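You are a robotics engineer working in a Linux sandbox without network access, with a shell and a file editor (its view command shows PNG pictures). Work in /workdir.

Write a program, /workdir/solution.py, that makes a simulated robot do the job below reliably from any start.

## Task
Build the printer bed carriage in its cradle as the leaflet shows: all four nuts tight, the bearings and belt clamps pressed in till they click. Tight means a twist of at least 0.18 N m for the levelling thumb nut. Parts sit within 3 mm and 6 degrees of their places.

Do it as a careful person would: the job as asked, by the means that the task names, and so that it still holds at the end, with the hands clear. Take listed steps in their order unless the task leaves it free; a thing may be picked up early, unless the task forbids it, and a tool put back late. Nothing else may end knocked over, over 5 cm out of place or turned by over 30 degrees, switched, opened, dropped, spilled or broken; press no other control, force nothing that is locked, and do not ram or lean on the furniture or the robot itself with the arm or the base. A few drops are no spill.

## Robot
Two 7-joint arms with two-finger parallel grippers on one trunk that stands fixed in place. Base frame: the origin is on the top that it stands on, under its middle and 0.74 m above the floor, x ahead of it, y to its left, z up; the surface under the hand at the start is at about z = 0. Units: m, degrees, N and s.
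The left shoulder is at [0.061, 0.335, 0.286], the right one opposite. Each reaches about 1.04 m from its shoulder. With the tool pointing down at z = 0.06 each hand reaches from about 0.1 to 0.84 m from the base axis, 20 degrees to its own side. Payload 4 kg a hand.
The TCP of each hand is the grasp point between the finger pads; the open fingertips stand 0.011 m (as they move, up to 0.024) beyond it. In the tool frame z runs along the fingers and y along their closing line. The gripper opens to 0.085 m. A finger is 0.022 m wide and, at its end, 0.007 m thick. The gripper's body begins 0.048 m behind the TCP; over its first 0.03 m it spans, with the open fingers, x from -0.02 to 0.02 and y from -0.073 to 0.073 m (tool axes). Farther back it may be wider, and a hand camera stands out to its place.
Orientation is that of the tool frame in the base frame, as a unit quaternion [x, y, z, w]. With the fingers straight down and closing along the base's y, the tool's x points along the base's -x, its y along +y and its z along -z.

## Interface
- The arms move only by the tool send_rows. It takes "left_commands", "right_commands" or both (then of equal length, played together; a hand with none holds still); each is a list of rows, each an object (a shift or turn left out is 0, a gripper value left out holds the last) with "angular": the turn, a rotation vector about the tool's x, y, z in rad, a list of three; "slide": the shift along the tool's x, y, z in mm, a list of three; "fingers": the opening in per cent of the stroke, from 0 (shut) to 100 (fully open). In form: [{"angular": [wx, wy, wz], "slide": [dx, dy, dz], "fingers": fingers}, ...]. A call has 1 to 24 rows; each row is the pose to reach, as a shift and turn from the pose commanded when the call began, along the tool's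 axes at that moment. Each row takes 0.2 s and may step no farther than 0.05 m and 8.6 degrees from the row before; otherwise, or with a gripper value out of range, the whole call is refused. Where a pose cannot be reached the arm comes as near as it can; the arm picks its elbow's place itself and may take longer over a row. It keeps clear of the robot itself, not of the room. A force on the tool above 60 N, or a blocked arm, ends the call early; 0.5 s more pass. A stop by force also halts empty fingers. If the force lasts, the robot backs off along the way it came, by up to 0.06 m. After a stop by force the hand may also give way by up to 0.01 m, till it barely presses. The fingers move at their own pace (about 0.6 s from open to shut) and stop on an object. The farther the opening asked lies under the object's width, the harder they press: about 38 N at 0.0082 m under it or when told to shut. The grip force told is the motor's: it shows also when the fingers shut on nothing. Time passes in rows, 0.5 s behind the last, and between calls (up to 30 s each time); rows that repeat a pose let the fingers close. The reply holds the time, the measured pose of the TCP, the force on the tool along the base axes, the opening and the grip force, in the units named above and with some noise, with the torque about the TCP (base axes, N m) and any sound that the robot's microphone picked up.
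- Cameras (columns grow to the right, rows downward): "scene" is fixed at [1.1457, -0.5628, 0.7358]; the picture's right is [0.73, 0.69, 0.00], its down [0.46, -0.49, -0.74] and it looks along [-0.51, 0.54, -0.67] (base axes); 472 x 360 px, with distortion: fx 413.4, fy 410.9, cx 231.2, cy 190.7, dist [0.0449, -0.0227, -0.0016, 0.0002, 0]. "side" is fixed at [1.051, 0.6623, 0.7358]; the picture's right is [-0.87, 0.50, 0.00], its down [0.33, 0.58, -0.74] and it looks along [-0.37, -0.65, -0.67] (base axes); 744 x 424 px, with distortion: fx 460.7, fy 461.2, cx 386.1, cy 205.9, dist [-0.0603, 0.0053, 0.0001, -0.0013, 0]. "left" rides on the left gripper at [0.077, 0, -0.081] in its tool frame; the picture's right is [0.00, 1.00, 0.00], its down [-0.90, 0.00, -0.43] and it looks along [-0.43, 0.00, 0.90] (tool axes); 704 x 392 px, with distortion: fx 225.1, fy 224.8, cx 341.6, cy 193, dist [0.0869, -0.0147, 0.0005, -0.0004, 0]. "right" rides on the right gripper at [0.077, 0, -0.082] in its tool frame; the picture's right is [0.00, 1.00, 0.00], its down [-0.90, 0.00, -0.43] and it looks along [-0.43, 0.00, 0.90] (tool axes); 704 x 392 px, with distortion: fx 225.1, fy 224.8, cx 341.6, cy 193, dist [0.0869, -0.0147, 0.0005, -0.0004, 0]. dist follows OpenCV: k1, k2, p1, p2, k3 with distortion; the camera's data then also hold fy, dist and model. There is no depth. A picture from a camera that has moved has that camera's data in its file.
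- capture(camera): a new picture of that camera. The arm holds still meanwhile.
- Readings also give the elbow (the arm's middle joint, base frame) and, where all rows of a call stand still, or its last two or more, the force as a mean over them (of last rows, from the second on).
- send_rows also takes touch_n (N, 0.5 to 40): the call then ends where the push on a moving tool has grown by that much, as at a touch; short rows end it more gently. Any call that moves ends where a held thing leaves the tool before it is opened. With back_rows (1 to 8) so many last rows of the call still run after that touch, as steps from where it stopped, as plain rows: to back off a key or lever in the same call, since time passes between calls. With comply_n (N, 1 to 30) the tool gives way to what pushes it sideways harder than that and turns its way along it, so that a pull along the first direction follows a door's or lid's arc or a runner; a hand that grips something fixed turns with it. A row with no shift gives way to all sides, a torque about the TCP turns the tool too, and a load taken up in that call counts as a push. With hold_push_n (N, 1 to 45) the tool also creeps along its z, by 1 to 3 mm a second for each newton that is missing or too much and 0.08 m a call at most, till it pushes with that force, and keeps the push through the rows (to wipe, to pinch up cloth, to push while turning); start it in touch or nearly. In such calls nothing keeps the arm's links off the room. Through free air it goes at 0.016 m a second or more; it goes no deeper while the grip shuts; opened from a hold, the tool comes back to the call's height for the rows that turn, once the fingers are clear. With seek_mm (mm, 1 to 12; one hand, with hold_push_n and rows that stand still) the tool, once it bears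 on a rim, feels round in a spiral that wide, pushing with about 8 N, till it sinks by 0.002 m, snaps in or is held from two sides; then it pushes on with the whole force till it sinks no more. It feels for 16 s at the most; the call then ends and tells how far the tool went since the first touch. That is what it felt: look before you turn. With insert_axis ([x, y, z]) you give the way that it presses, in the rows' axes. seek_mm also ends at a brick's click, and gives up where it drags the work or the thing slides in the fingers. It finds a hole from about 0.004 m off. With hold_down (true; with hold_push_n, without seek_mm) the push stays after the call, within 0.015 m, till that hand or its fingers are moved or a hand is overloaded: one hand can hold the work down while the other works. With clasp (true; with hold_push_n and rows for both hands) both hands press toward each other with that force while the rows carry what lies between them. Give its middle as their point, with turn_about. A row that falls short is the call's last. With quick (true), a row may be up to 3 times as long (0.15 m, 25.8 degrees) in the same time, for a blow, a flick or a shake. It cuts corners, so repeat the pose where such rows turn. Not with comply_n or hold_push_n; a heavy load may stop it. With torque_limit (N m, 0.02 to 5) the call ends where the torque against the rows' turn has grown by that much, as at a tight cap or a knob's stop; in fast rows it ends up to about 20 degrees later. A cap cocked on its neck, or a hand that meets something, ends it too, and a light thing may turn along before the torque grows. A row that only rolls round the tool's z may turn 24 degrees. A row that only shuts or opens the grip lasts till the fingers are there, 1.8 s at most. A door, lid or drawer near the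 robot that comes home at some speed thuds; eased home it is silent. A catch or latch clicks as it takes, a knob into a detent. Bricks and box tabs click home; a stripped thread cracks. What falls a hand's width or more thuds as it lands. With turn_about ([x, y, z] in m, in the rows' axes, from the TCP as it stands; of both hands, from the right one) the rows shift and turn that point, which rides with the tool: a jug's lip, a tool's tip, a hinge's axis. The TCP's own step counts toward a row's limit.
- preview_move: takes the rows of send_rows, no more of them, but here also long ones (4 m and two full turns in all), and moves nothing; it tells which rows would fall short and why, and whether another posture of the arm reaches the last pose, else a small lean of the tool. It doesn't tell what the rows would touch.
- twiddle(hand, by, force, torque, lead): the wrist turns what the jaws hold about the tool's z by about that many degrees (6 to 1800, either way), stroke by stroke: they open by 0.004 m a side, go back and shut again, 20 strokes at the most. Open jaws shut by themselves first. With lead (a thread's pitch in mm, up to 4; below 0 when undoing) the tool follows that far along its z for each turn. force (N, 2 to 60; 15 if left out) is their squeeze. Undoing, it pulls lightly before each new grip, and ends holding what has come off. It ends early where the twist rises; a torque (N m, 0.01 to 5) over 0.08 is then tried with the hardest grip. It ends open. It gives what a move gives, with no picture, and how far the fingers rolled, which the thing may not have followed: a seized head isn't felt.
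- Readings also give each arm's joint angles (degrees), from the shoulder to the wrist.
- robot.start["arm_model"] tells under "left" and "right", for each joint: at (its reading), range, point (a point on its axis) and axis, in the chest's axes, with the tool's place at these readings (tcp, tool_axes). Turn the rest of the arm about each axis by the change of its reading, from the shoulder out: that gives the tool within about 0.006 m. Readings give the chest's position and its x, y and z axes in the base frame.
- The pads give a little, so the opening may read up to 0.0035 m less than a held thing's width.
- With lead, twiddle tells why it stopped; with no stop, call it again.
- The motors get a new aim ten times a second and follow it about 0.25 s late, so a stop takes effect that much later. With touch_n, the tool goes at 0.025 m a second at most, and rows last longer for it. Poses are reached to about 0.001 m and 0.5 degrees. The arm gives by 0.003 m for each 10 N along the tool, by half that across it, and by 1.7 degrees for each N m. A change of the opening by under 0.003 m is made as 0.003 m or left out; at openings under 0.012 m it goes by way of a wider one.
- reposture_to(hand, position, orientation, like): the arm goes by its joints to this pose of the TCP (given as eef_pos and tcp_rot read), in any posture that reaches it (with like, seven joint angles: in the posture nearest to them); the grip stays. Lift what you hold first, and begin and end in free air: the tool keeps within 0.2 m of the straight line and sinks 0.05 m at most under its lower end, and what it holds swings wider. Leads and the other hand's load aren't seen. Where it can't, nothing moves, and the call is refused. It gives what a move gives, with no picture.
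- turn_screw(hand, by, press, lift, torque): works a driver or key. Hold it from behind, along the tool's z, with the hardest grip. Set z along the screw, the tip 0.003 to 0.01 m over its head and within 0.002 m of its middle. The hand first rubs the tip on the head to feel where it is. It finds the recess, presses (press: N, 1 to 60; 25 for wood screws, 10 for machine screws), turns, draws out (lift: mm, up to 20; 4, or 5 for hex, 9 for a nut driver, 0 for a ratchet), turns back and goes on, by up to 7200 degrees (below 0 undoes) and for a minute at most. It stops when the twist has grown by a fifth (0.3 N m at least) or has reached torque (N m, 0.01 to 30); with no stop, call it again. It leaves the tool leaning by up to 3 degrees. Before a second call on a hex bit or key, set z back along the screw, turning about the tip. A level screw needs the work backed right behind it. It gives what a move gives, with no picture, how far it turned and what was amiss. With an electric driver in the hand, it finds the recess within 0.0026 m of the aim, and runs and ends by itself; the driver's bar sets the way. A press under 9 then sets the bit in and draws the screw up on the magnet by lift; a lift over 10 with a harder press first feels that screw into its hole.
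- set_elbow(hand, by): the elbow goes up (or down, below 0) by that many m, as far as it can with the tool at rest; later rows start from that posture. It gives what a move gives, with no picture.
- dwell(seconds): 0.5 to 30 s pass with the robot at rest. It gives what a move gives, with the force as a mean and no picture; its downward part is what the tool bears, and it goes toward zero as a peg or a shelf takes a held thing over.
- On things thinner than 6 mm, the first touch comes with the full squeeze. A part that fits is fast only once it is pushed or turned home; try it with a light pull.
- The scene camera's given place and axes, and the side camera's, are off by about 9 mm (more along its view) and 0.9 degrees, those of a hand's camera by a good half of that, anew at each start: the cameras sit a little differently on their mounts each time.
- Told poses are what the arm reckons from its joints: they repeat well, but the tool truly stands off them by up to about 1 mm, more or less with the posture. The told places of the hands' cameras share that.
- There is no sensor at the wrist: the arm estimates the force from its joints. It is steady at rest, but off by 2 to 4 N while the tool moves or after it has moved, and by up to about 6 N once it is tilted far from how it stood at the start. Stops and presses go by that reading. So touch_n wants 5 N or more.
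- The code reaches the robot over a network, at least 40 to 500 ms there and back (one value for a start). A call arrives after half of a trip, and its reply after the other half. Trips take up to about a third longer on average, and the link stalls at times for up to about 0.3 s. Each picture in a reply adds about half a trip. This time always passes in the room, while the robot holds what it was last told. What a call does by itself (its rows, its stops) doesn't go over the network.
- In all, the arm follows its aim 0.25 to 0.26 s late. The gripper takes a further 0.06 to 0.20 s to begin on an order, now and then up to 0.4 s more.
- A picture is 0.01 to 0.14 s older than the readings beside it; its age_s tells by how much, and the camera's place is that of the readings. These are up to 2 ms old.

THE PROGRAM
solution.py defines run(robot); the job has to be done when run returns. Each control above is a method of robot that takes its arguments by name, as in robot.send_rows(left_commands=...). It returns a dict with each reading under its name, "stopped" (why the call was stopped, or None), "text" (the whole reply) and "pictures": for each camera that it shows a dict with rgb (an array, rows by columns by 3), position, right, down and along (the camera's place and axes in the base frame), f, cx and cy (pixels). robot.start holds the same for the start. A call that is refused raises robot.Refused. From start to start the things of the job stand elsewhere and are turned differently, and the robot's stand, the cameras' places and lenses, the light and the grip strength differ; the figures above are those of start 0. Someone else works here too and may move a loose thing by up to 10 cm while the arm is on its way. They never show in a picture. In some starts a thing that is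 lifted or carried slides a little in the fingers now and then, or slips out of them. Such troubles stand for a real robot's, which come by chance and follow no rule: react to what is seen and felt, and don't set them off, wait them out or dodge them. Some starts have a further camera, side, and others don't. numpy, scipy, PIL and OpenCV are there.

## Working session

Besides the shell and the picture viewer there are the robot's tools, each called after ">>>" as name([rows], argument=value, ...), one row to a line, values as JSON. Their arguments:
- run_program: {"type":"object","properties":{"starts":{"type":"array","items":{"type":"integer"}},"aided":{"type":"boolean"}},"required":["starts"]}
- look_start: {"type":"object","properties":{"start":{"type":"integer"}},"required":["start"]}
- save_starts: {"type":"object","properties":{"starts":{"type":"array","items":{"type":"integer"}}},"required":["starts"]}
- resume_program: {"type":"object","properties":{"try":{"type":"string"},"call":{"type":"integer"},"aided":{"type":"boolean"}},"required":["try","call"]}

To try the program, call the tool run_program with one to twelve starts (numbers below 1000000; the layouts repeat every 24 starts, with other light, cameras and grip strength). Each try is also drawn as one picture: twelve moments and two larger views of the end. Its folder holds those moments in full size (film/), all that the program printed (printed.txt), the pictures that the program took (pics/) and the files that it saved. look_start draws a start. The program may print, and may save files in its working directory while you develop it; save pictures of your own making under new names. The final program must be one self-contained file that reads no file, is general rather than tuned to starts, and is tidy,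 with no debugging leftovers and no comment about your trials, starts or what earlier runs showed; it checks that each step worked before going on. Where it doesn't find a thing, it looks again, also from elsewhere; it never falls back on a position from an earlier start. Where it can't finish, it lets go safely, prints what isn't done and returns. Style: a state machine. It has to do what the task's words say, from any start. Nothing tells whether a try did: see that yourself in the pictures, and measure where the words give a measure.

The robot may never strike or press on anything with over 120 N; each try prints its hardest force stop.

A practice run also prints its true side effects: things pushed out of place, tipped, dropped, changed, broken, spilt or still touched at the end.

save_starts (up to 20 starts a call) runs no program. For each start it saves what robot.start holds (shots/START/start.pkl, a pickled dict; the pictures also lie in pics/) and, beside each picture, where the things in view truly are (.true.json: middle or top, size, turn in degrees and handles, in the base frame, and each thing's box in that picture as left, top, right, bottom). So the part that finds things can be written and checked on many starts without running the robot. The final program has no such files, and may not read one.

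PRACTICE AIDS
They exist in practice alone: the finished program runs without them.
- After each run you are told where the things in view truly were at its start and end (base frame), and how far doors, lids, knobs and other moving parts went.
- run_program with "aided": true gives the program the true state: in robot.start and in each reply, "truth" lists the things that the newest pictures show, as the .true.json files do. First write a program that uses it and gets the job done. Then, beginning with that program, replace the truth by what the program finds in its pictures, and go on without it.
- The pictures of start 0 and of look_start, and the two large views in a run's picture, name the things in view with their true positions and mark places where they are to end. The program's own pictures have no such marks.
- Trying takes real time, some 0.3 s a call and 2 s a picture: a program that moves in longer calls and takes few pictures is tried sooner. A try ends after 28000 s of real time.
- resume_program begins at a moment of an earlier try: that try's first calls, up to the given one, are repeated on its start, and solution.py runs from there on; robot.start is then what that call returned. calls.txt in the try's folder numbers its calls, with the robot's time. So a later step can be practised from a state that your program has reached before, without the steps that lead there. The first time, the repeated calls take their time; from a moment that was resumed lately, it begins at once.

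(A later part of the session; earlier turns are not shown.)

```bash
cd /workdir && cat src/d_fit.py src/e_parts.py
```

```text
# ---------------------------------------------------------------- fitting drawings to pictures

MOST_PIXELS_PER_MM = 3.5


def match(chart, evidence, wanted, unwanted, yaws, allowed=True):
    """The place where the evidence fills the wanted shapes and avoids the others; gives its pose and score."""
    half = int(max(norm(solid[:, :2]).max() for solid in wanted + unwanted) / chart.cell) + 1
    best = (np.eye(4), -np.inf)
    for yaw in yaws:
        masks = np.zeros((2, 2 * half + 1, 2 * half + 1), np.float32)
        for mask, solids in zip(masks, (wanted, unwanted)):
            for solid in solids:
                corners = carry(spin(Z, yaw), solid)[:, 1::-1] / chart.cell + half
                cv2.fillConvexPoly(mask, cv2.convexHull(np.round(corners * 16).astype(np.int32)), 1, shift=4)
        masks[1] *= 1 - masks[0]
        kernel = masks[0] / masks[0].sum() - masks[1] / masks[1].sum()
        scores = cv2.filter2D(evidence, -1, kernel, borderType=cv2.BORDER_CONSTANT) * allowed
        cell = np.unravel_index(scores.argmax(), scores.shape)
        if scores[cell] > best[1]:
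            best = (shift(*chart.points[cell][:2]) @ spin(Z, yaw), float(scores[cell]))
    return best


def outline(view, solids, screens, spacing=2.5):
    """Points on the visible outline of a group of convex solids, and the outward directions in the picture."""
    hulls = []
    for solid in [*solids, *screens]:
        flat = view.flatten(solid) * view.focal[0]
        order = cv2.convexHull(flat.astype(np.float32), returnPoints=False)[:, 0]
        sides = np.roll(flat[order], -1, 0) - flat[order]
        lengths = np.maximum(norm(sides), 1e-6)
        hulls.append((solid[order], flat[order], sides[:, ::-1] * (1, -1) / lengths[:, None], lengths))
    points, normals = [], []
    for index, (ring, _, outward, lengths) in enumerate(hulls[:len(solids)]):
        edges = np.roll(ring, -1, 0) - ring
        lengths = np.minimum(lengths, MOST_PIXELS_PER_MM * norm(edges) / MM + 1e-6)
        ends = np.cumsum(lengths)
        along = np.arange(spacing / 2, ends[-1], max(spacing, ends[-1] / 400))
        side = np.searchsorted(ends, along)
        shares = 1 - (ends[side] - along) / lengths[side]
        samples = ring[side] + shares[:, None] * edges[side]
        probes = view.flatten(samples) * view.focal[0] + 1.5 * outward[side]
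        keep = view.inside(view.project(samples), 6)
        for other, (_, corners, walls, _) in enumerate(hulls):
            if other != index:
                keep &= (probes @ walls.T - (corners * walls).sum(1)).max(1) > (1.0 if other < len(solids) else 2.5)
        points.append(samples[keep])
        normals.append(outward[side][keep])
    return np.vstack(points), np.vstack(normals)


def sample_across(image, pixels, normals, steps):
    """The image along short lines through the pixels, averaged over a narrow band."""
    lines = pixels[:, None] + steps[:, None] * normals[:, None]
    sideways = normals[:, None, ::-1] * (1, -1)
    return np.mean([cv2.remap(image, (lines + side * sideways).astype(np.float32), None, cv2.INTER_LINEAR,
                              borderMode=cv2.BORDER_REPLICATE) for side in (-0.8, 0, 0.8)], 0)


def find_edges(rgb, likeness, pixels, normals, reach):
    """Where a colour ends along each normal, to a fraction of a pixel, and whether it clearly ends there."""
    steps = np.arange(-reach - 1.5, reach + 1.6, 0.5)
    profile = sample_across(likeness, pixels, normals, steps)
    drops = (profile[:, :-6] - profile[:, 6:]) * (1 - 0.25 * (steps[3:-3] / reach) ** 2)
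    edges = pixels + steps[3:-3][drops.argmax(1), None] * normals
    found = drops.max(1) > 0.3
    window = np.arange(-2.25, 2.3, 0.5)
    for _ in range(2):
        colours = sample_across(rgb, edges, normals, window)
        inner, outer = colours[:, :1], colours[:, -1:]
        share = ((colours - outer) * (inner - outer)).sum(-1) / (((inner - outer) ** 2).sum(-1) + 1e-9)
        edges = edges + np.clip(0.5 * share.sum(1) - 2.5, -1, 1)[:, None] * normals
    return edges, found


def measure_outline(view, layers, place, reach, screens=()):
    """Pairs points of a drawing with the edges in the picture: points, normals, edges and how many were sought."""
    pairs, sought = [np.zeros((0, 7))], 0
    for layer in layers:
        points, normals = outline(view, placed(place, layer.solids),
                                  [*placed(place, layer.screens), *view.screens, *screens])
        if len(points):
            edges, found = find_edges(view.rgb, view.map(layer.colour), view.project(points), normals, reach)
            pairs.append(np.hstack([carry(inverse(place), points), normals, edges])[found])
            sought += len(points)
    pairs = np.vstack(pairs)
    return pairs[:, :3], pairs[:, 3:5], pairs[:, 5:], sought


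Layer = namedtuple("Layer", "colour solids screens", defaults=((),))
Fit = namedtuple("Fit", "pose support count")


def fit(views, layers, guess, frame, spread, reaches=(6, 4, 2, 2), screens=()):
    """Moves a drawing till its outline lies on the edges in the pictures.

    `spread` tells how far the guess may be off along and about the axes of `frame`, in millimetres and degrees.
    The support is the share of the outline that ends up on an edge.
    """
    def moved(change):
        return frame @ pose(change[:3] * spread[:3] * MM, change[3:] * spread[3:] * DEG) @ inverse(frame) @ guess

    def misses(change):
        place = moved(change)
        return np.concatenate([((view.project(carry(place, points)) - edges) * normals).sum(1)
                               for view, (points, normals, edges, _) in zip(views, pairs)])

    change = np.zeros(6)
    for reach in reaches:
        pairs = [measure_outline(view, layers, moved(change), reach, screens) for view in views]
        if sum(len(pair[0]) for pair in pairs) < 6:
            return Fit(guess, 0.0, 0)
        for scale in (reach / 2, reach / 4, max(reach / 8, 0.5), max(reach / 8, 0.5)):
            miss = misses(change)
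            slopes = np.column_stack([(misses(change + 0.01 * step) - miss) / 0.01 for step in np.eye(6)])
            weighted = slopes.T / (1 + (miss / scale) ** 2)
            change = change - np.linalg.solve(weighted @ slopes + np.eye(6), weighted @ miss + change)
    count = int((np.abs(misses(change)) < 1.0).sum())
    return Fit(moved(change), count / sum(pair[3] for pair in pairs), count)


def resemblance(views, layer, place, clear):
    """How well a colour fills the shape of a drawing and ends at its outline, from 0 to 1.

    `clear` holds for each view the mask of the pixels that nothing hides.
    """
    scores = []
    for view in views:
        corners = view.project(carry(place, np.vstack(layer.solids)))
        if view.inside(corners).mean() < 0.5:
            continue
        left, top = np.maximum(corners.min(0).astype(int) - 8, 0)
        right, bottom = corners.max(0).astype(int) + 9
        window = np.s_[top:bottom, left:right]
        solids = placed(place, layer.solids)
        depth = norm(np.vstack(solids).mean(0) - view.eye)
        in_front = [screen for screen in placed(place, layer.screens) if norm(screen.mean(0) - view.eye) < depth]
        shape = view.paint(solids)[window] & ~view.paint(in_front)[window]
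        likeness, shown = view.map(layer.colour)[window], clear[view][window]
        if (shape & shown).sum() > 0.5 * shape.sum():
            rim = widen(shape, int(np.clip(np.sqrt(shape.sum()) / 4, 2, 7))) & ~shape & shown
            scores.append(likeness[shape & shown].mean() - likeness[rim].sum() / max(rim.sum(), 1))
    return float(np.mean(scores or [0.0]))


def calibrate(views, mount, cradle):
    """Finds how a hand's camera sits on the tool from views of the cradle's mat; gives that and the cradle."""
    def unpack(values):
        return (mount @ pose(values[:3] * MM, values[3:6] * DEG),
                cradle @ pose((*values[6:8] * MM, 0), Z * values[8] * DEG))

    def misses(values):
        camera, place = unpack(values)
        for view in views:
            view.mount(camera)
        return np.concatenate([((view.project(carry(place, points)) - edges) * normals).sum(1) + values[9]
                               for view, (points, normals, edges, _) in zip(views, pairs)] + [0.05 * values])

    values = np.zeros(10)
    for reach in (16, 10, 5, 3, 2):
        pairs = [measure_outline(view, MAT, unpack(values)[1], reach) for view in views]
        values = least_squares(misses, values, loss="soft_l1", f_scale=0.3).x
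        support = (np.abs(misses(values)) < 0.8).sum() / (sum(pair[3] for pair in pairs) + 10)
    if support < 0.6:
        raise Trouble("the cradle's mat does not show clearly")
    return unpack(values)
# ---------------------------------------------------------------- colours

def tint(rgb):
    """Hue in degrees (-180 to 180), saturation and value."""
    hue, saturation, value = np.moveaxis(cv2.cvtColor(rgb, cv2.COLOR_RGB2HSV), -1, 0)
    return (hue + 180) % 360 - 180, saturation, value


def green(rgb):
    red, middle, blue = np.moveaxis(rgb, -1, 0)
    return soft((middle - red) / (middle + 20), 0.02, 0.16) * soft((middle - blue) / (middle + 20), -0.1, 0.0)


def crimson(rgb):
    hue, saturation, value = tint(rgb)
    return soft(hue, 11, 6) * soft(hue, -30, -20) * soft(saturation, 0.25, 0.4) * soft(value, 20, 40)


def orange(rgb):
    hue, saturation, value = tint(rgb)
    return (soft(hue - 15 * saturation, 17.5, 13.5) * soft(hue, 4, 9) * soft(saturation, 0.25, 0.4)
            * soft(value, 20, 40))


def heater(rgb):
    hue, saturation, _ = tint(rgb)
    return soft(hue - 15 * saturation, 17.5, 13.5) * soft(hue, -20, -10) * soft(saturation, 0.18, 0.4)


def yellow(rgb):
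    hue, saturation, _ = tint(cv2.GaussianBlur(rgb, (0, 0), 0.7))
    coils = soft(hue, 37.5, 41.5) * soft(hue, 70, 60) * soft(saturation, 0.45, 0.6)
    return cv2.morphologyEx(coils, cv2.MORPH_CLOSE, cv2.getStructuringElement(cv2.MORPH_ELLIPSE, (9, 9)))


def grey(rgb):
    red, middle, blue = np.moveaxis(rgb, -1, 0)
    return soft((red - blue) / (red + 15), 0.3, 0.15) * soft((middle - red) / (middle + 20), 0.16, 0.08)


def dark(rgb):
    return grey(rgb) * soft(rgb[..., 0] / np.percentile(rgb[::4, ::4, 0], 75), 0.9, 0.7)


def pale(rgb):
    return grey(rgb) * soft(rgb[..., 0] / np.percentile(rgb[::4, ::4, 0], 75), 0.6, 0.9)


# ---------------------------------------------------------------- the bench

CORNERS = list(product((1, -1), repeat=2))
MAT_TOP = 0.010
STOPS = ([block(sx * 37, sx * 63, sy * 79, sy * 88, 0, 20) for sx, sy in CORNERS]
         + [block(sx * 101, sx * 110, sy * 25, sy * 51, 0, 20) for sx, sy in CORNERS])
BOARD = block(-121, 121, -99, 99, 0, 10)
MAT = [Layer(green, [block(-100, 100, -78, 78, 9.9, 10)], STOPS)]

# Patches of the mat, of its board and of the bench, with their colours under neutral light.
SWATCHES = [([block(-95, 95, -72, 72, 9.9, 10)], (0.73, 1, 0.79)),
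            ([block(-30, 30, side * 84, side * 94, 9.9, 10) for side in (1, -1)], (1.18, 1, 0.73)),
            ([block(-400, 400, side * 115, side * 170, 0, 0.1) for side in (1, -1)], (1.33, 1, 0.68))]

# The leaflet's frame is the middle of its foot line, with x toward the reader.
LEAFLET = [block(-195, -step * 17, -215, 215, step * 33.5, step * 33.5 + 33.5) for step in range(8)]

# The bench's frame is the cradle's middle, with x away from the robot. Stock stands behind the work,
# and other people's things beside it.
SURROUNDINGS = [block(-600, -365, -700, 700, 0, 100), block(-600, 250, 660, 1500, 0, 270)]
WORKPLACE = block(-370, 210, -550, 640, 0, 0)
OVERVIEW = [(0.03, 0.3, 0), (-0.18, 0.3, 0), (0.03, -0.3, 0), (-0.18, -0.3, 0)]
CLOSE_VIEWS = [(x, y * side, 0) for y in (0.46, 0.23, 0, -0.23, -0.46) for x, side in ((0.05, 1), (-0.2, 1))]
LEAFLET_ANYWHERE = [solid * (1, 1.7, 1) - (0.27, 0, 0) for solid in LEAFLET]
UNKNOWN_BENCH = block(-1500, 1500, -1500, 1500, 0, 270)


# ---------------------------------------------------------------- the parts

Grasp = namedtuple("Grasp", "tool width cost")
LEANS = np.arange(-37.5, 46, 7.5) * DEG
HALF_TURN = [np.eye(4), spin(Z, np.pi)]
ANY_TURN = [spin(Z, angle) for angle in np.arange(0, 360, 15) * DEG]


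@dataclass(eq=False)
class Kind:
    """A sort of part: how it looks, the room it takes, the ways it can lie, and how it may be held."""
    name: str
    count: int
    layers: list
    bulk: list
    rests: list
    symmetries: list
    grasps: list


def pinch(heading, lean, width, corner, cost=0.0):
    """A grasp with the lowest corner of the pads at `corner`: so far behind the part's axis, and so high."""
    side = 1 if lean >= 0 else -1
    tool = (spin(Z, heading * DEG) @ shift(-side * corner[0] * MM, 0, corner[1] * MM) @ pointing(0, lean)
            @ shift(side * PAD_HALF_WIDTH, 0, -reach_of_fingers(width * MM)))
    return Grasp(tool, width * MM, cost + 0.8 * lean ** 2)


def top_grasps(heading, width, floor, cost=0.0):
    """Grasps from above at several leans, with the pads reaching down to a height.

    Leaning back costs more, since it brings the camera low.
    """
    return [pinch(heading, lean, width, (11 * np.cos(lean) * (1 - abs(lean) / (50 * DEG)), floor),
                  cost + 1.5 * min(lean, 0) ** 2) for lean in LEANS]


def tipping_grasps(heading, width, half_depth):
    """Slanted grasps whose pads clear the bench both when the part lies and when it stands."""
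    return [pinch(heading, side * lean, width, (22 * np.cos(lean) - half_depth + 2, 2), 0.6)
            for lean in np.arange(30, 66, 5) * DEG for side in (1, -1)]


def lying_grasps(lying, grasps):
    """Grasps that are drawn for a part as it lies, from either side, in the part's own frame."""
    return [grasp._replace(tool=inverse(lying) @ turn @ grasp.tool) for grasp in grasps for turn in HALF_TURN]


BED_TOP = 3
STUD_TOP = 34
STUDS = [(sx * 85, sy * 63) for sx, sy in ((1, 1), (-1, -1), (-1, 1), (1, -1))]
TERMINAL = block(-15.5, 15.5, -11, 11, BED_TOP, 18)
STUD_RODS = [rod(x, y, BED_TOP, STUD_TOP, 2.5, 8) for x, y in STUDS]
BED = Kind(
    "heated bed", 1,
    [Layer(heater, [block(-96.8, 96.8, -74.5, 74.5, 3.9, 4)], [TERMINAL, *STUD_RODS])],
    [block(-100, 100, -78, 78, 0, BED_TOP), TERMINAL, *STUD_RODS],
    [np.eye(4)], HALF_TURN,
    top_grasps(0, 22, 6.5) + top_grasps(90, 31, 6.5))

SPRING_LENGTH = 20
COIL = rod(0, 0, 0, SPRING_LENGTH, 6)
COIL_LYING = shift(-0.01, 0, 0.006) @ spin(Y, 90 * DEG)
SPRING = Kind(
    "levelling spring", 4, [Layer(yellow, [COIL])], [COIL],
    [np.eye(4), COIL_LYING],
    ANY_TURN + [shift(z=SPRING_LENGTH * MM) @ spin(X, np.pi) @ turn for turn in ANY_TURN],
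    top_grasps(0, 12, 7) + tipping_grasps(0, 12, 6) + lying_grasps(COIL_LYING, top_grasps(0, 12, 1.5)))

PLATE_TOP = 4
PLATE_ARMS = [carry(shift(x * MM, y * MM) @ spin(Z, np.arctan2(np.sign(y) * 0.466, np.sign(x))),
                    block(-50, 0, -8.2, 8.2, 0, PLATE_TOP)) for x, y in STUDS]
PLATE_BODY = [block(-45.5, 45.5, -59.5, 59.5, 0, PLATE_TOP), *PLATE_ARMS,
              *(rod(x, y, 0, PLATE_TOP, 12.5) for x, y in STUDS)]
PLATE_FITTINGS = ([block(-33.5, 33.5, -9.6, 9.6, PLATE_TOP, 13), block(-12, 12, -9.5, 9.5, PLATE_TOP, 15)]
                  + [block(-25, 25, y - 5.6, y + 5.6, PLATE_TOP, 7) for y in (44, -44)]
                  + [block(sx * 24.5, sx * 27, sy * 33, sy * 55, PLATE_TOP, 12.7) for sx, sy in CORNERS]
                  + [block(sx * 14.5, sx * 24.5, y + sy * 8.2, y + sy * 11.3, PLATE_TOP, 18)
                     for sx, sy in CORNERS for y in (44, -44)])
PLATE = Kind(
    "carriage plate", 1,
    [Layer(dark, PLATE_BODY, PLATE_FITTINGS), Layer(green, PLATE_FITTINGS)], PLATE_BODY + PLATE_FITTINGS,
    [np.eye(4)], HALF_TURN,
    top_grasps(0, 19, PLATE_TOP + 2) + top_grasps(90, 67, PLATE_TOP + 2))

# The nut goes on with its brass hub down.
WHEEL = rod(0, 0, 3, 13, 15.5)
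HUB = rod(0, 0, 0, 3, 7.8)
NUT_FLIPPED = shift(z=0.013) @ spin(X, np.pi)
NUT_ON_EDGE = shift(-0.008, 0, 0.0153) @ spin(Y, 90 * DEG)
TURNING_GRASPS = top_grasps(0, 31, 2.5)
NUT = Kind(
    "thumb nut", 4, [Layer(crimson, [WHEEL], [HUB])], [WHEEL, HUB],
    [np.eye(4), NUT_FLIPPED, NUT_ON_EDGE], ANY_TURN,
    TURNING_GRASPS + tipping_grasps(0, 31, 15.3) + lying_grasps(NUT_FLIPPED, tipping_grasps(0, 31, 15.3))[::2])

# The bearing's frame is its middle, with x along its bore. Only its top looks grey: the rest mirrors the bench.
SLEEVE = carry(spin(Y, 90 * DEG), rod(0, 0, -22.5, 22.5, 7.5))
SHINE = np.vstack([SLEEVE[SLEEVE[:, 2] > 4.5 * MM], carry(spin(Y, 90 * DEG), rod(-1.7, 0, -14, 14, 5.8))])
BEARING = Kind(
    "linear bearing", 2, [Layer(grey, [SHINE])], [SLEEVE],
    [shift(z=0.0075)], HALF_TURN,
    top_grasps(0, 15, -5) + top_grasps(90, 45, -0.5, cost=0.5)
    + [grasp._replace(tool=shift(off_centre) @ grasp.tool) for grasp in top_grasps(0, 15, -2.5, cost=2.5)[1::2]
       for off_centre in (-0.018, 0.018)])
BRIGHT_BEARING = replace(BEARING, layers=[Layer(pale, [SHINE])])

# The clamp's frame is the end of its tongue, with z toward its head.
CLAMP_SHAPE = [block(-7, 7, -6, 6, 0, 10), block(-9, 9, -8, 8, 10, 20)]
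CLAMP_LYING = shift(0, 0.01, 0.008) @ spin(X, 90 * DEG)
CLAMP_UPENDED = shift(z=0.02) @ spin(X, np.pi)
CLAMP = Kind(
    "belt clamp", 2, [Layer(orange, CLAMP_SHAPE)], CLAMP_SHAPE,
    [CLAMP_LYING, np.eye(4), CLAMP_UPENDED], HALF_TURN,
    top_grasps(90, 18, 12.5) + top_grasps(0, 16, 12.5) + tipping_grasps(90, 18, 8)
    + lying_grasps(CLAMP_LYING, top_grasps(90, 18, 2) + top_grasps(0, 20, 2, cost=0.5)
                   + top_grasps(90, 18, 11.2, cost=1.0) + top_grasps(0, 20, 11.2, cost=2.0))
    + lying_grasps(CLAMP_UPENDED, top_grasps(90, 18, 2)[::2] + tipping_grasps(90, 18, 8)[::3]))

TRAY = block(-30, 30, -40, 40, 7.9, 8)
REST = Kind("bearing rest", 1, [Layer(grey, [TRAY])], [block(-30, 30, -40, 40, 0, 12)], [np.eye(4)], HALF_TURN, [])

FLAT = (BED, PLATE, REST)
SMALL = (SPRING, NUT, BEARING, CLAMP)

# Parts whose colours are much like the assembly's, and where on it they can still be made out.
SHOWS_UPON = ((BEARING, BED), (BEARING, PLATE), (CLAMP, PLATE))

# The leaflet's steps, in order: the seats of each kind in the frame of its base (None for the cradle),
# and how far over its seat a part meets the rim of its way in.
Fitting = namedtuple("Fitting", "base seats depth")
STACK = (BED_TOP + SPRING_LENGTH) * MM
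NUT_ENTRY = 0.0045
ASSEMBLY = {
    BED: Fitting(None, [shift(z=MAT_TOP)], 0.010),
    SPRING: Fitting(BED, [shift(x * MM, y * MM, BED_TOP * MM) for x, y in STUDS], 0.031),
    PLATE: Fitting(BED, [shift(z=STACK)], 0.011),
    NUT: Fitting(BED, [shift(x * MM, y * MM, STACK + PLATE_TOP * MM + NUT_ENTRY) for x, y in STUDS], 0.0025),
    BEARING: Fitting(PLATE, [shift(0, side * 0.044, 0.0145) for side in (1, -1)], 0.007),
    CLAMP: Fitting(PLATE, [shift(side * 0.023, 0, PLATE_TOP * MM) for side in (1, -1)], 0.009)}
```

```bash
cd /workdir && cat src/ee_find.py src/f_arm.py
```

```text
# ---------------------------------------------------------------- finding things

# How far a pose may be off, in millimetres and degrees along and about level axes.
ON_THE_BENCH = np.array([4, 4, 0.01, 0.01, 0.01, 8])
ASKEW = np.array([6, 6, 8, 5, 5, 8])
LEANING = np.array([4, 4, 4, 12, 12, 12])
Find = namedtuple("Find", "score pose")


class Part:
    def __init__(self, kind, place):
        self.kind, self.pose = kind, place
        self.fitted = False
        self.fast = False

    @property
    def middle(self):
        return carry(self.pose, middle_of(self.kind.bulk))

    @property
    def solids(self):
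        return placed(self.pose, self.kind.bulk)

    @property
    def bottom(self):
        return np.vstack(self.solids)[:, 2].min()

    @property
    def looks(self):
        """The kind to look for: on the grey plate, a bearing stands out only by its brightness."""
        return BRIGHT_BEARING if self.kind is BEARING and self.bottom > MAT_TOP + STACK else self.kind

    @property
    def level(self):
        return any(self.pose[2, :3] @ rest[2, :3] > np.cos(4 * DEG) for rest in self.kind.rests)


def middle_of(solids):
    corners = np.vstack(solids)
    return (corners.min(0) + corners.max(0)) / 2


def surround(solids, margin):
    """A flat box round some solids, with a margin in millimetres."""
    x, y, _ = np.abs(np.vstack(solids)).max(0) / MM + margin
    return block(-x, x, -y, y, 0, 0)


def colour_gains(views, cradle):
    """The gains that take a camera's colour cast out of its pictures."""
    casts = []
    for solids, neutral in SWATCHES:
        seen = np.median(np.vstack([view.rgb[view.paint(placed(cradle, solids)) & view.clear()] for view in views]), 0)
        casts.append(np.log(seen / seen[1] / neutral))
    return np.exp(-np.mean(casts, 0))


def find_cradle(views, near=None):
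    if near is None:
        chart, yaws = Chart((0.3, 0.0), np.array([0.8, 1.2]), 0.005, MAT_TOP), np.arange(0, 180, 6) * DEG
    else:
        chart, yaws = Chart(near[:2, 3], 0.2, 0.002, MAT_TOP), yaw_of(near) + np.arange(-12, 13) * DEG
    place, score = match(chart, chart.overlay(views, green), MAT[0].solids, [BOARD], yaws)
    if score < 0.45:
        raise Trouble("the cradle is not in sight")
    return place


def find_leaflet(views, bench):
    chart = Chart(carry(bench, (-0.3, 0, 0)), np.array([0.16, 0.6]), 0.002, 0.0)
    place, score = match(chart, chart.overlay(views, pale), [block(-14, 0, -210, 210, 0, 0)],
                         [block(0, 14, -210, 210, 0, 0), block(-14, 14, -300, 300, 0, 0)],
                         yaw_of(bench) + np.arange(-20, 21) * DEG)
    return place if score > 0.5 else None


def best_views(views, point, count):
    """The nearest views that have a point well inside the picture."""
    showing = [view for view in views if view.inside(view.project(point), 12)]
    return sorted(showing, key=lambda view: norm(view.eye - point))[:count]


def find_flat(kind, views, bench, screens):
    """The pose of a large flat part, or None. It lies on the bench, unless it fits clearly better higher up."""
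    layer = kind.layers[0]
    best, least = None, 0.4
    for height, spread in ((0, ON_THE_BENCH), (0.006, ASKEW), (0.02, ASKEW), (0.034, ASKEW)):
        chart = Chart(carry(bench, middle_of([WORKPLACE])), np.ptp(WORKPLACE, axis=0)[:2] / 2 + 0.04, 0.003,
                      height + 0.004)
        guess, score = match(chart, chart.overlay(views, layer.colour, screens), layer.solids,
                             [surround(layer.solids, 12)], np.arange(0, 180, 3) * DEG)
        if score > 0.35:
            guess = raised(guess, height)
            found = fit(best_views(views, guess[:3, 3], 3), kind.layers, guess, guess, spread, (8, 6, 4, 2, 2), screens)
            rise = max((carry(found.pose, solid) - solid)[:, 2].max() for solid in layer.solids)
            if found.support > least and (height == 0 or rise > 0.005):
                best, least = found.pose, found.support + (0.08 if height == 0 else 0)
    return best


def spots(kind, view, clear, floor):
    """The pixels in the middle of the spots that have the colour and the size of a small part."""
    layer = kind.layers[0]
    _, _, stats, pixels = cv2.connectedComponentsWithStats(((view.map(layer.colour) > 0.5) & clear).astype(np.uint8))
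    for area, pixel in zip(stats[1:, cv2.CC_STAT_AREA], pixels[1:]):
        point = view.meet(pixel, 0.01)
        if area > 20 and floor(point) is not None:
            if 0.3 < area / max(view.paint(placed(shift(*point[:2]) @ kind.rests[0], layer.solids)).sum(), 1) < 2.8:
                yield point, pixel


def best_first(finds):
    return sorted(finds, key=lambda find: -find.score)


def centre_of(kind):
    """The middle of what shows of a small part."""
    return np.vstack(kind.layers[0].solids).mean(0)


def best_fit(kind, views, guesses, spread, screens):
    """Fits the likeliest of some guesses at the pose of a small part, and gives the best."""
    layer, clear = kind.layers[0], {view: view.clear(screens) for view in views}
    guesses = best_first(Find(resemblance(views[:2], layer, guess, clear), guess) for guess in guesses)
    if guesses[0].score < 0.3:
        return guesses[0]
    fits = [fit(views, kind.layers, guess, pose(carry(guess, centre_of(kind))), spread, (4, 3, 2), screens).pose
            for _, guess in guesses[:6]]
    return best_first(Find(resemblance(views, layer, place, clear), place) for place in fits)[0]


def find_small(kind, views, screens, floor):
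    """The small parts of a kind that lie level, the likeliest first.

    `floor` tells the height of what lies at a point, or None where no part is looked for.
    """
    middle = centre_of(kind)
    clear = {view: view.clear(screens) for view in views}
    sightings = [(view, point, pixel) for view in views for point, pixel in spots(kind, view, clear[view], floor)]
    found = []
    for view, point, pixel in sorted(sightings, key=lambda sighting: norm(sighting[0].eye - sighting[1])):
        if any(score > 0.75 and norm((carry(place, middle) - point)[:2]) < 0.016 for score, place in found):
            continue
        near = [view, *best_views([other for other in views if other is not view and other.shows(point, clear[other])],
                                  point, 2)]
        guesses = []
        for rest, turn in product(kind.rests, ANY_TURN):
            turned = shift(z=floor(point)) @ turn @ rest
            centre = carry(turned, middle)
            guesses.append(pose(view.meet(pixel, centre[2]) - centre) @ turned)
        found.append(best_fit(kind, near, guesses, ON_THE_BENCH, screens))
    distinct = []
    for find in best_first(found):
        if find.score > 0.45 and all(norm(carry(find.pose - other.pose, middle)) > 0.014 for other in distinct):
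            distinct.append(find)
    return distinct


def find_upon(kind, views, screens, base):
    """The likeliest place of a small part that has fallen onto the bed or the plate."""
    sheet = base.kind.bulk[0]
    lying = Part(kind, shift(z=carry(base.pose, sheet)[:, 2].max()) @ kind.rests[0])
    layer = lying.looks.layers[0]
    shape = placed(lying.pose, layer.solids)
    chart = Chart(base.middle, 0.13, 0.0015, np.vstack(shape)[:, 2].mean())
    over_sheet = (np.abs(carry(inverse(base.pose), chart.points)) < sheet.max(0))[..., :2].all(-1)
    place, score = match(chart, chart.overlay(views, layer.colour, screens(kind, lying.bottom)), shape,
                         [surround(shape, 5)], np.arange(0, 180, 10) * DEG, over_sheet)
    return Find(score, place @ lying.pose)


def find_leaning(kind, views, screens, floor, point):
    """A small part near a point that may lie any way and at any height, going by close views from several sides."""
    lines = []
    for view in views:
        pixels = [pixel for _, pixel in spots(kind, view, view.clear(screens), floor)] or [view.project(point)]
        pixel = pixels[norm(pixels - view.project(point)).argmin()]
        lines.append(view.meet(pixel, np.arange(0, 0.07, MM)[:, None]))
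    crossing = np.mean(lines, 0)[np.var(lines, 0).sum(1).argmin()]
    turns = [turn @ spin(Y, pitch * DEG) @ rest for rest in kind.rests for turn in ANY_TURN[::2]
             for pitch in (-40, -20, 0, 20, 40)]
    return best_fit(kind, views, [pose(crossing - carry(turn, centre_of(kind))) @ turn for turn in turns],
                    LEANING, screens)
# ---------------------------------------------------------------- moving an arm

class Arm:
    """Commands and readings of one arm; `aim` is the pose that the tool was last told to hold."""

    def __init__(self, station, hand):
        self.station, self.hand = station, hand
        start = station.robot.start
        self.kinematics = Kinematics(start["arm_model"][hand], start)
        self.mount = inverse(self.tool) @ View(start["pictures"][hand]).pose
        self.aim = self.tool
        self.gains = np.ones(3)
        self.cradle = None
        self.load = np.zeros((0, 4))
        outward = np.sign(self.kinematics.shoulder[1]) * 35 * DEG
        self.parking = shift(*self.kinematics.shoulder[:2]) @ spin(Z, outward) @ shift(0.4, 0, 0.33) @ pointing(0, 0)

    def reading(self, name):
        return np.array(self.station.readings[f"{self.hand}_{name}"], float)

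    @property
    def tool(self):
        return pose(self.reading("eef_pos"), Rotation.from_quat(self.reading("tcp_rot")).as_rotvec())

    @property
    def joints(self):
        return np.radians(self.reading("joint angles"))

    @property
    def opening(self):
        return float(np.clip(self.reading("width"), 0, STROKE))

    def balls(self, joints, hand):
        links, tool = self.kinematics.link_balls(joints)
        return np.vstack([links, moved_balls(tool, hand)])

    def hand_and_load(self):
        return np.vstack([hand_balls(self.opening), self.load])

    def capture(self):
        """A picture whose pose is reckoned from the tool's, so that both are off in the same way."""
        self.rest()
        return self.view_of(self.station.robot.capture(camera=self.hand)["pictures"][self.hand])

    def view_of(self, picture):
        view = View(picture, self.gains)
        view.tool = self.tool
        view.mount(self.mount)
        view.screens = placed(view.tool, finger_solids(self.opening))
        return view

    def send(self, poses, fingers=None, **options):
        """One call through these poses; gives the reason for a stop, if any."""
        rows = []
        back = inverse(self.aim)
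        for target, opening in zip(poses, np.broadcast_to(fingers, len(poses))):
            step = back @ target
            rows.append({"slide": (step[:3, 3] / MM).tolist(), "angular": turn_of(step).tolist()})
            if opening is not None:
                rows[-1]["fingers"] = float(np.clip(100 * opening / STROKE, 0, 100))
        stopped = self.station.call("send_rows", **{f"{self.hand}_commands": rows}, **options)["stopped"]
        self.aim = self.tool if stopped or "hold_push_n" in options else poses[-1]
        return stopped

    def follow(self, path, stride=0.035, **options):
        """Goes through the poses of a path, in rows that are short enough; gives the reason for a stop."""
        rows = [self.aim]
        for target in path:
            first, step = rows[-1], inverse(rows[-1]) @ target
            count = int(max(norm(step[:3, 3]) / stride, norm(turn_of(step)) / (7.5 * DEG))) + 1
            rows += [between(first, target, (k + 1) / count) for k in range(count)]
        for index in range(1, len(rows), 24):
            stopped = self.send(rows[index:index + 24], **options)
            if stopped or not self.near(self.aim, 0.015):
                return stopped or "it fell short"
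        return None

    def near(self, target, distance, angle=np.pi):
        step = inverse(self.tool) @ target
        return norm(step[:3, 3]) <= distance and norm(turn_of(step)) <= angle

    def reckon(self):
        """Corrects the aim by the readings if the hand is free; after a push the aim is not well known."""
        if norm(self.reading("force")) < 9:
            self.aim = between(self.aim, self.tool, 0.35 if self.near(self.aim, 0.0015) else 1.0)

    def go(self, *path, stride=0.035, slack=1.0, **options):
        """Follows a path through free air."""
        stopped = self.follow(path, stride, **options)
        arrived = not stopped and self.near(path[-1], slack * 0.006, slack * 3 * DEG)
        self.reckon()
        if not arrived:
            raise Trouble(f"the {self.hand} arm did not arrive: {stopped or 'it fell short'}")

    def settle(self, target):
        """Takes the tool exactly over a place. The joints stick in small steps, so each new try is from higher up."""
        self.go(target, stride=0.005, touch_n=12)
        for _ in range(4):
            if apart(self.tool, target) < 0.35 * MM and self.near(target, MM, 0.2 * DEG):
                break
            if self.tool[2, 3] > target[2, 3] + 1.5 * MM:
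                raise Trouble(f"the {self.hand} hand bears on something")
            self.go(raised(target, 0.003), target)

    def set_fingers(self, opening):
        self.send([self.aim], fingers=opening)

    def rest(self, seconds=0.5):
        self.station.call("dwell", seconds=seconds)

    def fits(self, target, obstacles, hand, margin, link_margin=0.012):
        """Whether the arm can stand with its tool at this pose."""
        joints, strain = self.kinematics.solve(target)
        return (np.isfinite(strain[0]) and obstacles.clearance(moved_balls(target, hand)) >= margin
                and obstacles.clearance(self.kinematics.link_balls(joints[0])[0]) >= link_margin)

    def lifted(self, tool, hand, height):
        """A pose over this one with all of the hand above a height, drawn in or out where reach asks for it."""
        rise = max(height - lowest(moved_balls(tool, hand)), 0.0)
        inward = np.append(self.kinematics.shoulder[:2] - tool[:2, 3], 0)
        for pull in sorted(np.arange(-0.1, 0.21, 0.01), key=abs):
            target = pose(rise * Z + pull * inward / norm(inward)) @ tool
            if np.isfinite(self.kinematics.solve(target)[1][0]):
                return target
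        return None

    def glide(self, ends, hand):
        """Poses between two ends, by way of the joints, with the lowest point of the hand on an even slope."""
        first, last = self.kinematics.solve(ends)[0]
        count = int(max(np.abs(last - first).max() / (5 * DEG), norm(ends[1][:3, 3] - ends[0][:3, 3]) / 0.02)) + 2
        steps = [self.kinematics.forward(joints)[2] for joints in np.linspace(first, last, count)]
        levels = [lowest(moved_balls(step, hand)) for step in steps]
        return [raised(step, rise) for step, rise in zip(steps, np.linspace(levels[0], levels[-1], count) - levels)]

    def route(self, target, obstacles):
        """A clear path to a pose: up, across and down. A load stays as low as the way allows."""
        def passes(step, margin):
            return self.fits(step, obstacles, hand, margin, link_margin=0.004)

        hand, here = self.hand_and_load(), self.tool
        least = min(obstacles.clearance(moved_balls(end, hand)) for end in (here, target)) - MM
        heights = (0.0, 0.03 if len(self.load) else 0.06, 0.075, 0.1, 0.14, 0.2, 0.3)
        for height in heights if apart(here, target) < 0.05 else heights[1:]:
            ends = [self.lifted(end, hand, height) for end in (here, target)]
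            if any(end is None for end in ends):
                continue
            steps, margin = self.glide(ends, hand), 0.012 if height else np.clip(least, 0.004, 0.012)
            needed = [next((lift for lift in np.arange(0, 0.2, 0.008) if passes(raised(step, lift), margin)), 0.0)
                      for step in steps[1:-1]]
            distances = np.abs(np.subtract.outer(range(len(steps)), range(len(steps))))
            lifts = ([0.0, *needed, 0.0] - 0.015 * np.maximum(distances - 1, 0)).max(1)
            path = [raised(step, lift) for step, lift in zip(steps, lifts)]
            ramps = [between(low, high, share) for low, high in ((here, path[0]), (target, path[-1]))
                     for share in (0.3, 0.6, 1)]
            if (all(passes(step, margin) for step in path[1:-1])
                    and all(passes(step, min(0.004, least)) for step in ramps)):
                return [*path, target]
        raise Trouble(f"the {self.hand} arm has no clear way")

    def travel(self, target, obstacles):
        self.go(*self.route(target, obstacles))
        if abs(self.joints[2]) > 12 * DEG and obstacles.clearance(moved_balls(target, self.hand_and_load())) > 0.012:
            self.take_posture(target)

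    def take_posture(self, target):
        """Goes by the joints to the posture with the elbow up."""
        reply = self.station.call("reposture_to", hand=self.hand, position=target[:3, 3].tolist(),
                                  orientation=Rotation.from_matrix(target[:3, :3]).as_quat().tolist(),
                                  like=np.degrees(self.kinematics.solve(target)[0][0]).tolist())
        self.aim = self.tool if reply["stopped"] else target
        if reply["stopped"]:
            raise Trouble(f"the {self.hand} arm did not arrive: {reply['stopped']}")

    def sweep_clearance(self, target, obstacles):
        """The least gap on the way that take_posture would go."""
        first, last = self.joints, self.kinematics.solve(target)[0][0]
        hand = self.hand_and_load()
        return min(obstacles.clearance(self.balls(first + share * (last - first), hand))
                   for share in np.linspace(0.05, 1, 20))
```

```bash
cd /workdir && cat src/g_station.py src/h_plan.py
```

```text
# ---------------------------------------------------------------- the workplace

class Station:
    """The robot at its bench, and what is known of the things on the bench."""

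    def __init__(self, robot):
        self.robot = robot
        self.readings = dict(robot.start)
        self.arms = [Arm(self, hand) for hand in ("left", "right")]
        self.working = []
        self.cradle = self.bench = self.leaflet = None
        self.parts = []
        self.clicked = False
        self.failed_holds = Counter()

    def call(self, name, **arguments):
        try:
            reply = getattr(self.robot, name)(**arguments)
        except self.robot.Refused as refusal:
            raise Trouble(f"{name} was refused: {refusal}") from refusal
        self.readings.update(reply)
        self.clicked |= any(sound in str(reply.get("heard")) for sound in ("snap", "click"))
        return reply

    def obstacles(self, arm, without=(), parked=False):
        """All that this arm has to keep off; with `parked`, the other arm is taken to be out of the way."""
        room = Obstacles()
        room.add(np.eye(4), TRUNK)
        if self.cradle is None:
            room.add(np.eye(4), [UNKNOWN_BENCH])
        else:
            room.add(self.cradle, [BOARD, *STOPS])
            room.add(self.bench, SURROUNDINGS)
            room.add(*((self.bench, LEAFLET_ANYWHERE) if self.leaflet is None else (self.leaflet, LEAFLET)))
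        for other in self.arms:
            room.add_balls(np.array([(*other.kinematics.shoulder[:2], z, 0.05) for z in np.arange(0, 0.21, 0.04)]))
            if other is not arm and not (parked and other in self.working):
                balls = other.balls(other.joints, other.hand_and_load())
                room.add_balls(balls[balls[:, 3] > 0] + (0, 0, 0, 0.02))
        for part in self.parts:
            if part not in without:
                room.add(part.pose, part.kind.bulk)
        return room

    def park(self, arm):
        if not arm.near(arm.parking, 0.02):
            arm.travel(arm.parking, self.obstacles(arm))

    def make_way(self, arm):
        for other in self.working:
            if other is not arm:
                self.park(other)

    def unfold(self, arm):
        """Takes an arm from whatever posture it is in to its parking place, with the elbow up."""
        for lift in (0.0, 0.06, 0.12):
            target = raised(arm.parking, lift)
            if arm.tool[2, 3] < target[2, 3]:
                arm.follow([raised(arm.tool, target[2, 3] - arm.tool[2, 3])])
            if arm.sweep_clearance(target, self.obstacles(arm)) > 0.005:
                arm.take_posture(target)
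                return
        raise Trouble(f"the {arm.hand} arm has no room to unfold")

    def look(self, arm, choices):
        """A picture from the best of some tool poses, given with their costs; None if the arm can reach none."""
        self.make_way(arm)
        room, hand = self.obstacles(arm), arm.hand_and_load()
        poses, costs = zip(*choices)
        costs = costs + arm.kinematics.solve(poses)[1]
        for index in np.argsort(costs)[:min(60, np.isfinite(costs).sum())]:
            if arm.fits(poses[index], room, hand, 0.02):
                arm.travel(poses[index], room)
                return arm.capture()
        return None

    def nearest_arm(self, point):
        return min(self.working, key=lambda arm: norm(arm.kinematics.shoulder[:2] - point[:2]))

    def look_down(self, point, distance, arm, heading, slant=0.0):
        """A picture of a point from straight above or at a slant, as nearly as the arm can manage."""
        sight = CAMERA_LOOKS - 0.1 * CAMERA_DOWN
        choices = [(pose(point) @ pointing(turn, lean) @ pose(-distance * sight - CAMERA_AT),
                    3 * (lean + slant - 22 * DEG) ** 2 + 1 - np.cos(turn - heading))
                   for turn in np.arange(0, 360, 15) * DEG for lean in np.arange(-30, 61, 7.5) * DEG]
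        return self.look(arm, choices)

    def view_round(self, arm):
        """Pictures of all that lies within an arm's reach."""
        base = shift(*arm.kinematics.shoulder[:2])
        side = np.sign(base[1, 3])
        views = [self.look(arm, [(base @ spin(Z, side * heading * DEG) @ shift(reach, 0, 0.38) @ pointing(0, 25 * DEG),
                                  -reach) for reach in (0.3, 0.4, 0.5)]) for heading in (80, 20, -30)]
        self.park(arm)
        return [view for view in views if view is not None]

    def view_cradle(self, arm):
        """Pictures of the cradle with the hand rolled to several sides."""
        centre = self.cradle[:3, 3] + MAT_TOP * Z
        outward = centre[:2] - arm.kinematics.shoulder[:2]
        views = []
        for swing, roll, distance in ((0, -100, 0.11), (30, -30, 0.15), (0, 0, 0.08), (-30, 30, 0.15), (0, 100, 0.11)):
            heading = np.arctan2(outward[1], outward[0]) + swing * DEG
            views.append(self.look(arm, [
                (pose(centre) @ pointing(heading, lean) @ spin(Z, roll * DEG) @ shift(z=-distance), 2 * lean ** 2)
                for lean in np.arange(-40, 61, 5) * DEG]))
        return [view for view in views if view is not None]

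    def view_bench(self, arm, points, distance):
        """Pictures of those points of the bench that lie on this arm's side."""
        points = [point for point in carry(self.bench, points) if self.nearest_arm(point) is arm]
        views = [self.look_down(point, distance, arm, yaw_of(self.bench)) for point in points]
        return [view for view in views if view is not None]

    def calibrate(self, arm):
        """Finds how an arm's camera sits and tints; gives the pictures that this took."""
        near = self.view_cradle(arm)
        far = self.view_bench(arm, OVERVIEW, 0.33)
        if len(near) < 3:
            raise Trouble(f"the {arm.hand} arm cannot view the cradle")
        arm.mount, arm.cradle = calibrate(near + far, arm.mount, find_cradle(near, self.cradle))
        arm.gains = colour_gains(near, arm.cradle)
        for view in near + far:
            view.mount(arm.mount)
            view.balance(arm.gains)
        self.set_cradle(arm.cradle)
        return far + near[1::2]

    def set_cradle(self, cradle):
        self.cradle = cradle
        self.bench = max((cradle @ spin(Z, side * 90 * DEG) for side in (1, -1)), key=lambda frame: frame[0, 0])

    # ------------------------------------------------------------ keeping track of the parts

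    def of_kind(self, kind):
        return [part for part in self.parts if part.kind is kind]

    def floor(self, point, ceiling=np.inf):
        """The height of what a loose part would lie on at a point, under a ceiling; None outside the workplace."""
        if not covers(self.bench, [WORKPLACE], point):
            return None
        sheets = [(self.cradle, BOARD)] + [(part.pose, sheet) for part in self.parts
                                           if part.kind in FLAT and part.bottom < ceiling
                                           for layer in part.kind.layers for sheet in layer.solids]
        return max([0.0] + [carry(place, sheet)[:, 2].max() for place, sheet in sheets
                            if covers(place, [sheet], point)])

    def resting(self, place):
        """How a bearing lies at a place: level, or with one end up on the edge of something."""
        along = np.linspace(-0.022, 0.022, 23)
        heights = np.array([self.floor(point, place[2, 3]) or 0.0 for point in carry(place, np.outer(along, X))])
        slopes = np.arange(-20, 21) * 0.015
        middles = (heights - np.outer(slopes, along)).max(1)
        best = np.argmin(middles + 1e-4 * np.abs(slopes))
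        return (shift(*place[:2, 3], middles[best]) @ spin(Z, yaw_of(place)) @ spin(Y, -np.arctan(slopes[best]))
                @ BEARING.rests[0])

    def screens(self, kind, bottom=0.0):
        """What may hide a part of this kind in a picture, or look like it, apart from what it lies on."""
        solids = [*TRUNK, *(rod(*arm.kinematics.shoulder[:2] / MM, 0, 340, 50, 12) for arm in self.arms)]
        if self.leaflet is not None:
            solids += placed(self.leaflet, LEAFLET)
        if kind in (BEARING, REST):
            solids += placed(self.cradle, STOPS)
        for part in self.parts:
            if part.kind in SMALL:
                hides = part.fitted
            elif part.fitted:
                hides = kind in (BEARING, REST, CLAMP) and part.bottom > bottom - 0.002
            else:
                hides = kind in (BEARING, REST)
            solids += part.solids if hides else []
        return solids

    def search(self, kind, views):
        """The loose parts of a kind that these pictures show, the likeliest first."""
        if kind in FLAT:
            place = find_flat(kind, views, self.bench, self.screens(kind))
            return [] if place is None else [Part(kind, place)]
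        fallen = [find_upon(kind, views, self.screens, base) for base in self.parts
                  if base.fitted and (kind, base.kind) in SHOWS_UPON]
        finds = find_small(kind, views, self.screens(kind), self.floor) + [find for find in fallen if find.score > 0.55]
        return [Part(kind, place) for _, place in best_first(finds)]

    def take_stock(self, views):
        """Lists the loose parts anew."""
        self.parts = [part for part in self.parts if part.fitted]
        for kind in FLAT + SMALL:
            missing = kind.count - len(self.of_kind(kind))
            self.parts += self.search(kind, views)[:missing] if missing else []

    def loose(self, kind):
        return [part for part in self.of_kind(kind) if not part.fitted]

    def view_closely(self, point, slant=0.0):
        """Pictures of a point from two sides."""
        arm = self.nearest_arm(point)
        outward = point[:2] - arm.kinematics.shoulder[:2]
        views = [self.look_down(point, 0.16, arm, np.arctan2(outward[1], outward[0]) + swing * DEG, slant)
                 for swing in (-60, 60)]
        if None in views:
            raise Trouble("no camera can be brought close")
        return views

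    def inspect(self, part):
        """Finds from close by how a small part lies, and whether it leans on something.

        Slanted views settle a doubt, and tell which end of a standing clamp is up.
        """
        kind, point, screens = part.looks, part.middle, self.screens(part.kind, part.bottom)
        views = self.view_closely(point)
        finds = [find for find in find_small(kind, views, screens, partial(self.floor, ceiling=point[2]))
                 if apart(pose(carry(find.pose, centre_of(kind))), pose(point)) < 0.03]
        best = finds[0] if finds else best_fit(kind, views, [part.pose], ON_THE_BENCH, screens)
        if part.kind is BEARING:
            best = best._replace(pose=self.resting(best.pose))
        elif best.score < 0.78 or part.bottom > 0.012 or (kind is CLAMP and abs(best.pose[2, 2]) > 0.9):
            views = self.view_closely(point, 30 * DEG) + views
            middle = middle_of(kind.bulk)
            upside_down = best.pose @ pose(middle, X * np.pi) @ pose(-middle)
            level = best_fit(kind, views, [best.pose, upside_down], ON_THE_BENCH, screens)
            leaning = find_leaning(kind, views, screens, self.floor, point)
            best = leaning if leaning.score > level.score + 0.08 else level
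        if best.score < 0.45:
            raise Trouble(f"the {kind.name} is not where it should be")
        part.pose = best.pose
        self.measure(part, views)

    def confirm(self, part, view):
        """Measures a part where it was just left; if one picture leaves a doubt, looks again from two sides."""
        expected = part.pose
        with suppress(Trouble):
            self.measure(part, [view])
            if apart(part.pose, expected) < 0.003:
                return
        part.pose = expected
        self.measure(part, self.view_closely(part.middle))

    def measure(self, part, views):
        """Finds from close pictures where exactly a part is."""
        layers, over_bottom = part.looks.layers, part.bottom + 0.006
        around = [solid for other in self.parts if other is not part for solid in other.solids]
        screens = [solid for solid in around + placed(self.cradle, STOPS) if solid[:, 2].max() > over_bottom]
        round_from_above = part.kind in (SPRING, NUT) and abs(part.pose[2, 2]) > 0.99
        spread = ON_THE_BENCH * (1, 1, 1, 1, 1, 0.001 if round_from_above else 1)
        frame = pose(part.middle, Z * yaw_of(part.pose))
        found = fit(views, layers, part.pose, frame, spread, (10, 6, 3, 2), screens)
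        if found.support < (0.35 if part.fast else 0.5) and (part.kind in FLAT or resemblance(
                views, layers[0], found.pose, {view: view.clear(screens) for view in views}) < 0.45):
            raise Trouble(f"the {part.kind.name} is not where it should be")
        part.pose = found.pose
        return found
# ---------------------------------------------------------------- planning how a part gets to its place

JAW_GAP = 0.004
Move = namedtuple("Move", "arm grasp start end goal cost")


def over(tool):
    """The pose from which the hand looks at a part before taking it."""
    return raised(tool, 0.022) @ shift(z=-0.025)


def free_spots(station, part):
    """Some well spread places on the bare bench where a part can be set down and taken anew."""
    grid = carry(station.bench, [(x, y, 0.01) for x in np.arange(-0.28, 0.11, 0.02)
                                 for y in np.arange(-0.42, 0.43, 0.02)])
    radius = norm(np.vstack(part.kind.bulk) - middle_of(part.kind.bulk)).max()
    room = station.obstacles(None, [part], parked=True)
    gaps = room.gaps(np.column_stack([grid, np.full(len(grid), radius)]))
    stretch = sum(np.abs(norm(grid[:, :2] - arm.kinematics.shoulder[:2]) - 0.48) for arm in station.working)
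    spots = []
    for index in np.argsort(0.1 * stretch - np.minimum(gaps, 0.08)):
        if gaps[index] > 0.022 and all(norm(grid[index] - spot) > 0.11 for spot in spots):
            spots.append(grid[index])
    return [shift(*spot[:2]) for spot in spots[:6]]


def stages(station, part):
    """The ways in which a part can be set down on the bare bench."""
    kind = part.kind
    return [spot @ spin(Z, yaw) @ rest for spot in free_spots(station, part) for rest in kind.rests
            for yaw in np.arange(0, 360, 360 if len(kind.symmetries) > 4 and abs(rest[2, 2]) > 0.9 else 20) * DEG]


def plan_move(station, part, goals, final=None):
    """The first move of the cheapest chain of moves that takes a part to one of the goals.

    Between moves the part is set down on a free spot, in any way that it can lie. In the graph of the search,
    each place of the part is joined to each hold (an arm and a grasp) that works there. If a `final` hold is
    given, only that one may be used at the goals.
    """
    kind = part.kind
    places = np.array([part.pose, *goals, *stages(station, part)])
    holds = list(product(station.working, kind.grasps))
    rooms = {arm: station.obstacles(arm, [part], parked=True) for arm in station.working}
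    hands = [np.vstack([hand_balls(grasp.width + gap) for gap in (0, 2 * JAW_GAP)]) for _, grasp in holds]

    tools = places[:, None, None] @ np.array(kind.symmetries) @ np.array([grasp.tool for _, grasp in holds])[:, None]
    costs = np.full(tools.shape[:3], np.inf)
    for index, (arm, grasp) in enumerate(holds):
        heights = tools[:, index, :, 2] @ np.column_stack([hands[index][:, :3], np.ones(len(hands[index]))]).T
        above = (heights - hands[index][:, 3]).min(-1) > 0.5 * MM
        if final is not None and not (arm is final.arm and grasp is final.grasp):
            above[1:1 + len(goals)] = False
        if above.any():
            strains = [arm.kinematics.solve(raised(tools[:, index][above], lift))[1] for lift in (0.0, 0.04)]
            costs[:, index][above] = 0.7 + grasp.cost + station.failed_holds[arm, id(grasp)] + np.maximum(*strains)

    def surcharge(place, hold, turn):
        """Infinite where the hand has no room, and a little where it has to be taken from a tight spot."""
        arm, tool, hand = holds[hold][0], tools[place, hold, turn], hands[hold]
        if not all(arm.fits(step, rooms[arm], hand, 0.5 * MM) for step in (tool, raised(tool, 0.012), over(tool))):
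            return np.inf
        return float(place == 0 and rooms[arm].gaps(moved_balls(raised(tool, 0.002), hand)).min() < 0.0025)

    checked = set()
    for _ in range(900):
        graph = np.zeros((len(places) + len(holds),) * 2)
        graph[:len(places), len(places):] = np.nan_to_num(costs.min(2), posinf=0)
        totals, before = dijkstra(graph, directed=False, indices=0, return_predecessors=True)
        goal = int(np.argmin(totals[1:1 + len(goals)]))
        if np.isinf(totals[1 + goal]):
            break
        chain = [1 + goal]
        while chain[0] != 0:
            chain.insert(0, before[chain[0]])
        links = [(min(pair), max(pair) - len(places)) for pair in zip(chain, chain[1:])]
        links = [(*link, int(costs[link].argmin())) for link in links]
        if checked.issuperset(links):
            arm, grasp = holds[links[0][1]]
            return Move(arm, grasp, tools[links[0]], tools[links[1]], goal if len(links) == 2 else None,
                        totals[1 + goal])
        for link in links:
            while link not in checked and np.isfinite(costs[link]):
                costs[link] += surcharge(*link)
                checked.add(link)
                link = (*link[:2], int(costs[link[:2]].argmin()))
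    raise Trouble(f"no hand can take the {kind.name} to its place")


Swing = namedtuple("Swing", "arm grasp yaw span")


def plan_swing(station, place):
    """How a hand can turn a nut at this place: clockwise from `yaw` through `span`.

    Far studs are out of reach for an upright hand, so the hand leans and swings round the stud on a cone.
    """
    choices = []
    for arm, grasp in product(station.working, TURNING_GRASPS):
        tools = np.array([place @ turn @ grasp.tool for turn in ANY_TURN])
        strains = np.maximum(*(arm.kinematics.solve(raised(tools, lift))[1] for lift in (0.0, 0.04)))
        for first, steps in product(range(len(tools)), (4, 6, 8)):
            sweep = np.arange(first, first - steps - 1, -1)
            choices.append((strains[sweep].max() + 3 * grasp.cost + 5 / steps, arm, grasp, tools[sweep]))
    rooms = {arm: station.obstacles(arm, [nut for nut in station.of_kind(NUT) if apart(nut.pose, place) < 0.01],
                                    parked=True) for arm in station.working}
    for cost, arm, grasp, tools in sorted(choices, key=lambda choice: choice[0]):
        hand = hand_balls(grasp.width + 2 * JAW_GAP)
        if np.isfinite(cost) and all(arm.fits(tool, rooms[arm], hand, MM) for tool in (*tools, over(tools[0]))):
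            return Swing(arm, grasp, yaw_of(tools[0] @ inverse(grasp.tool)), (len(tools) - 1) * 15 * DEG)
    raise Trouble("no hand can turn a nut there")
```

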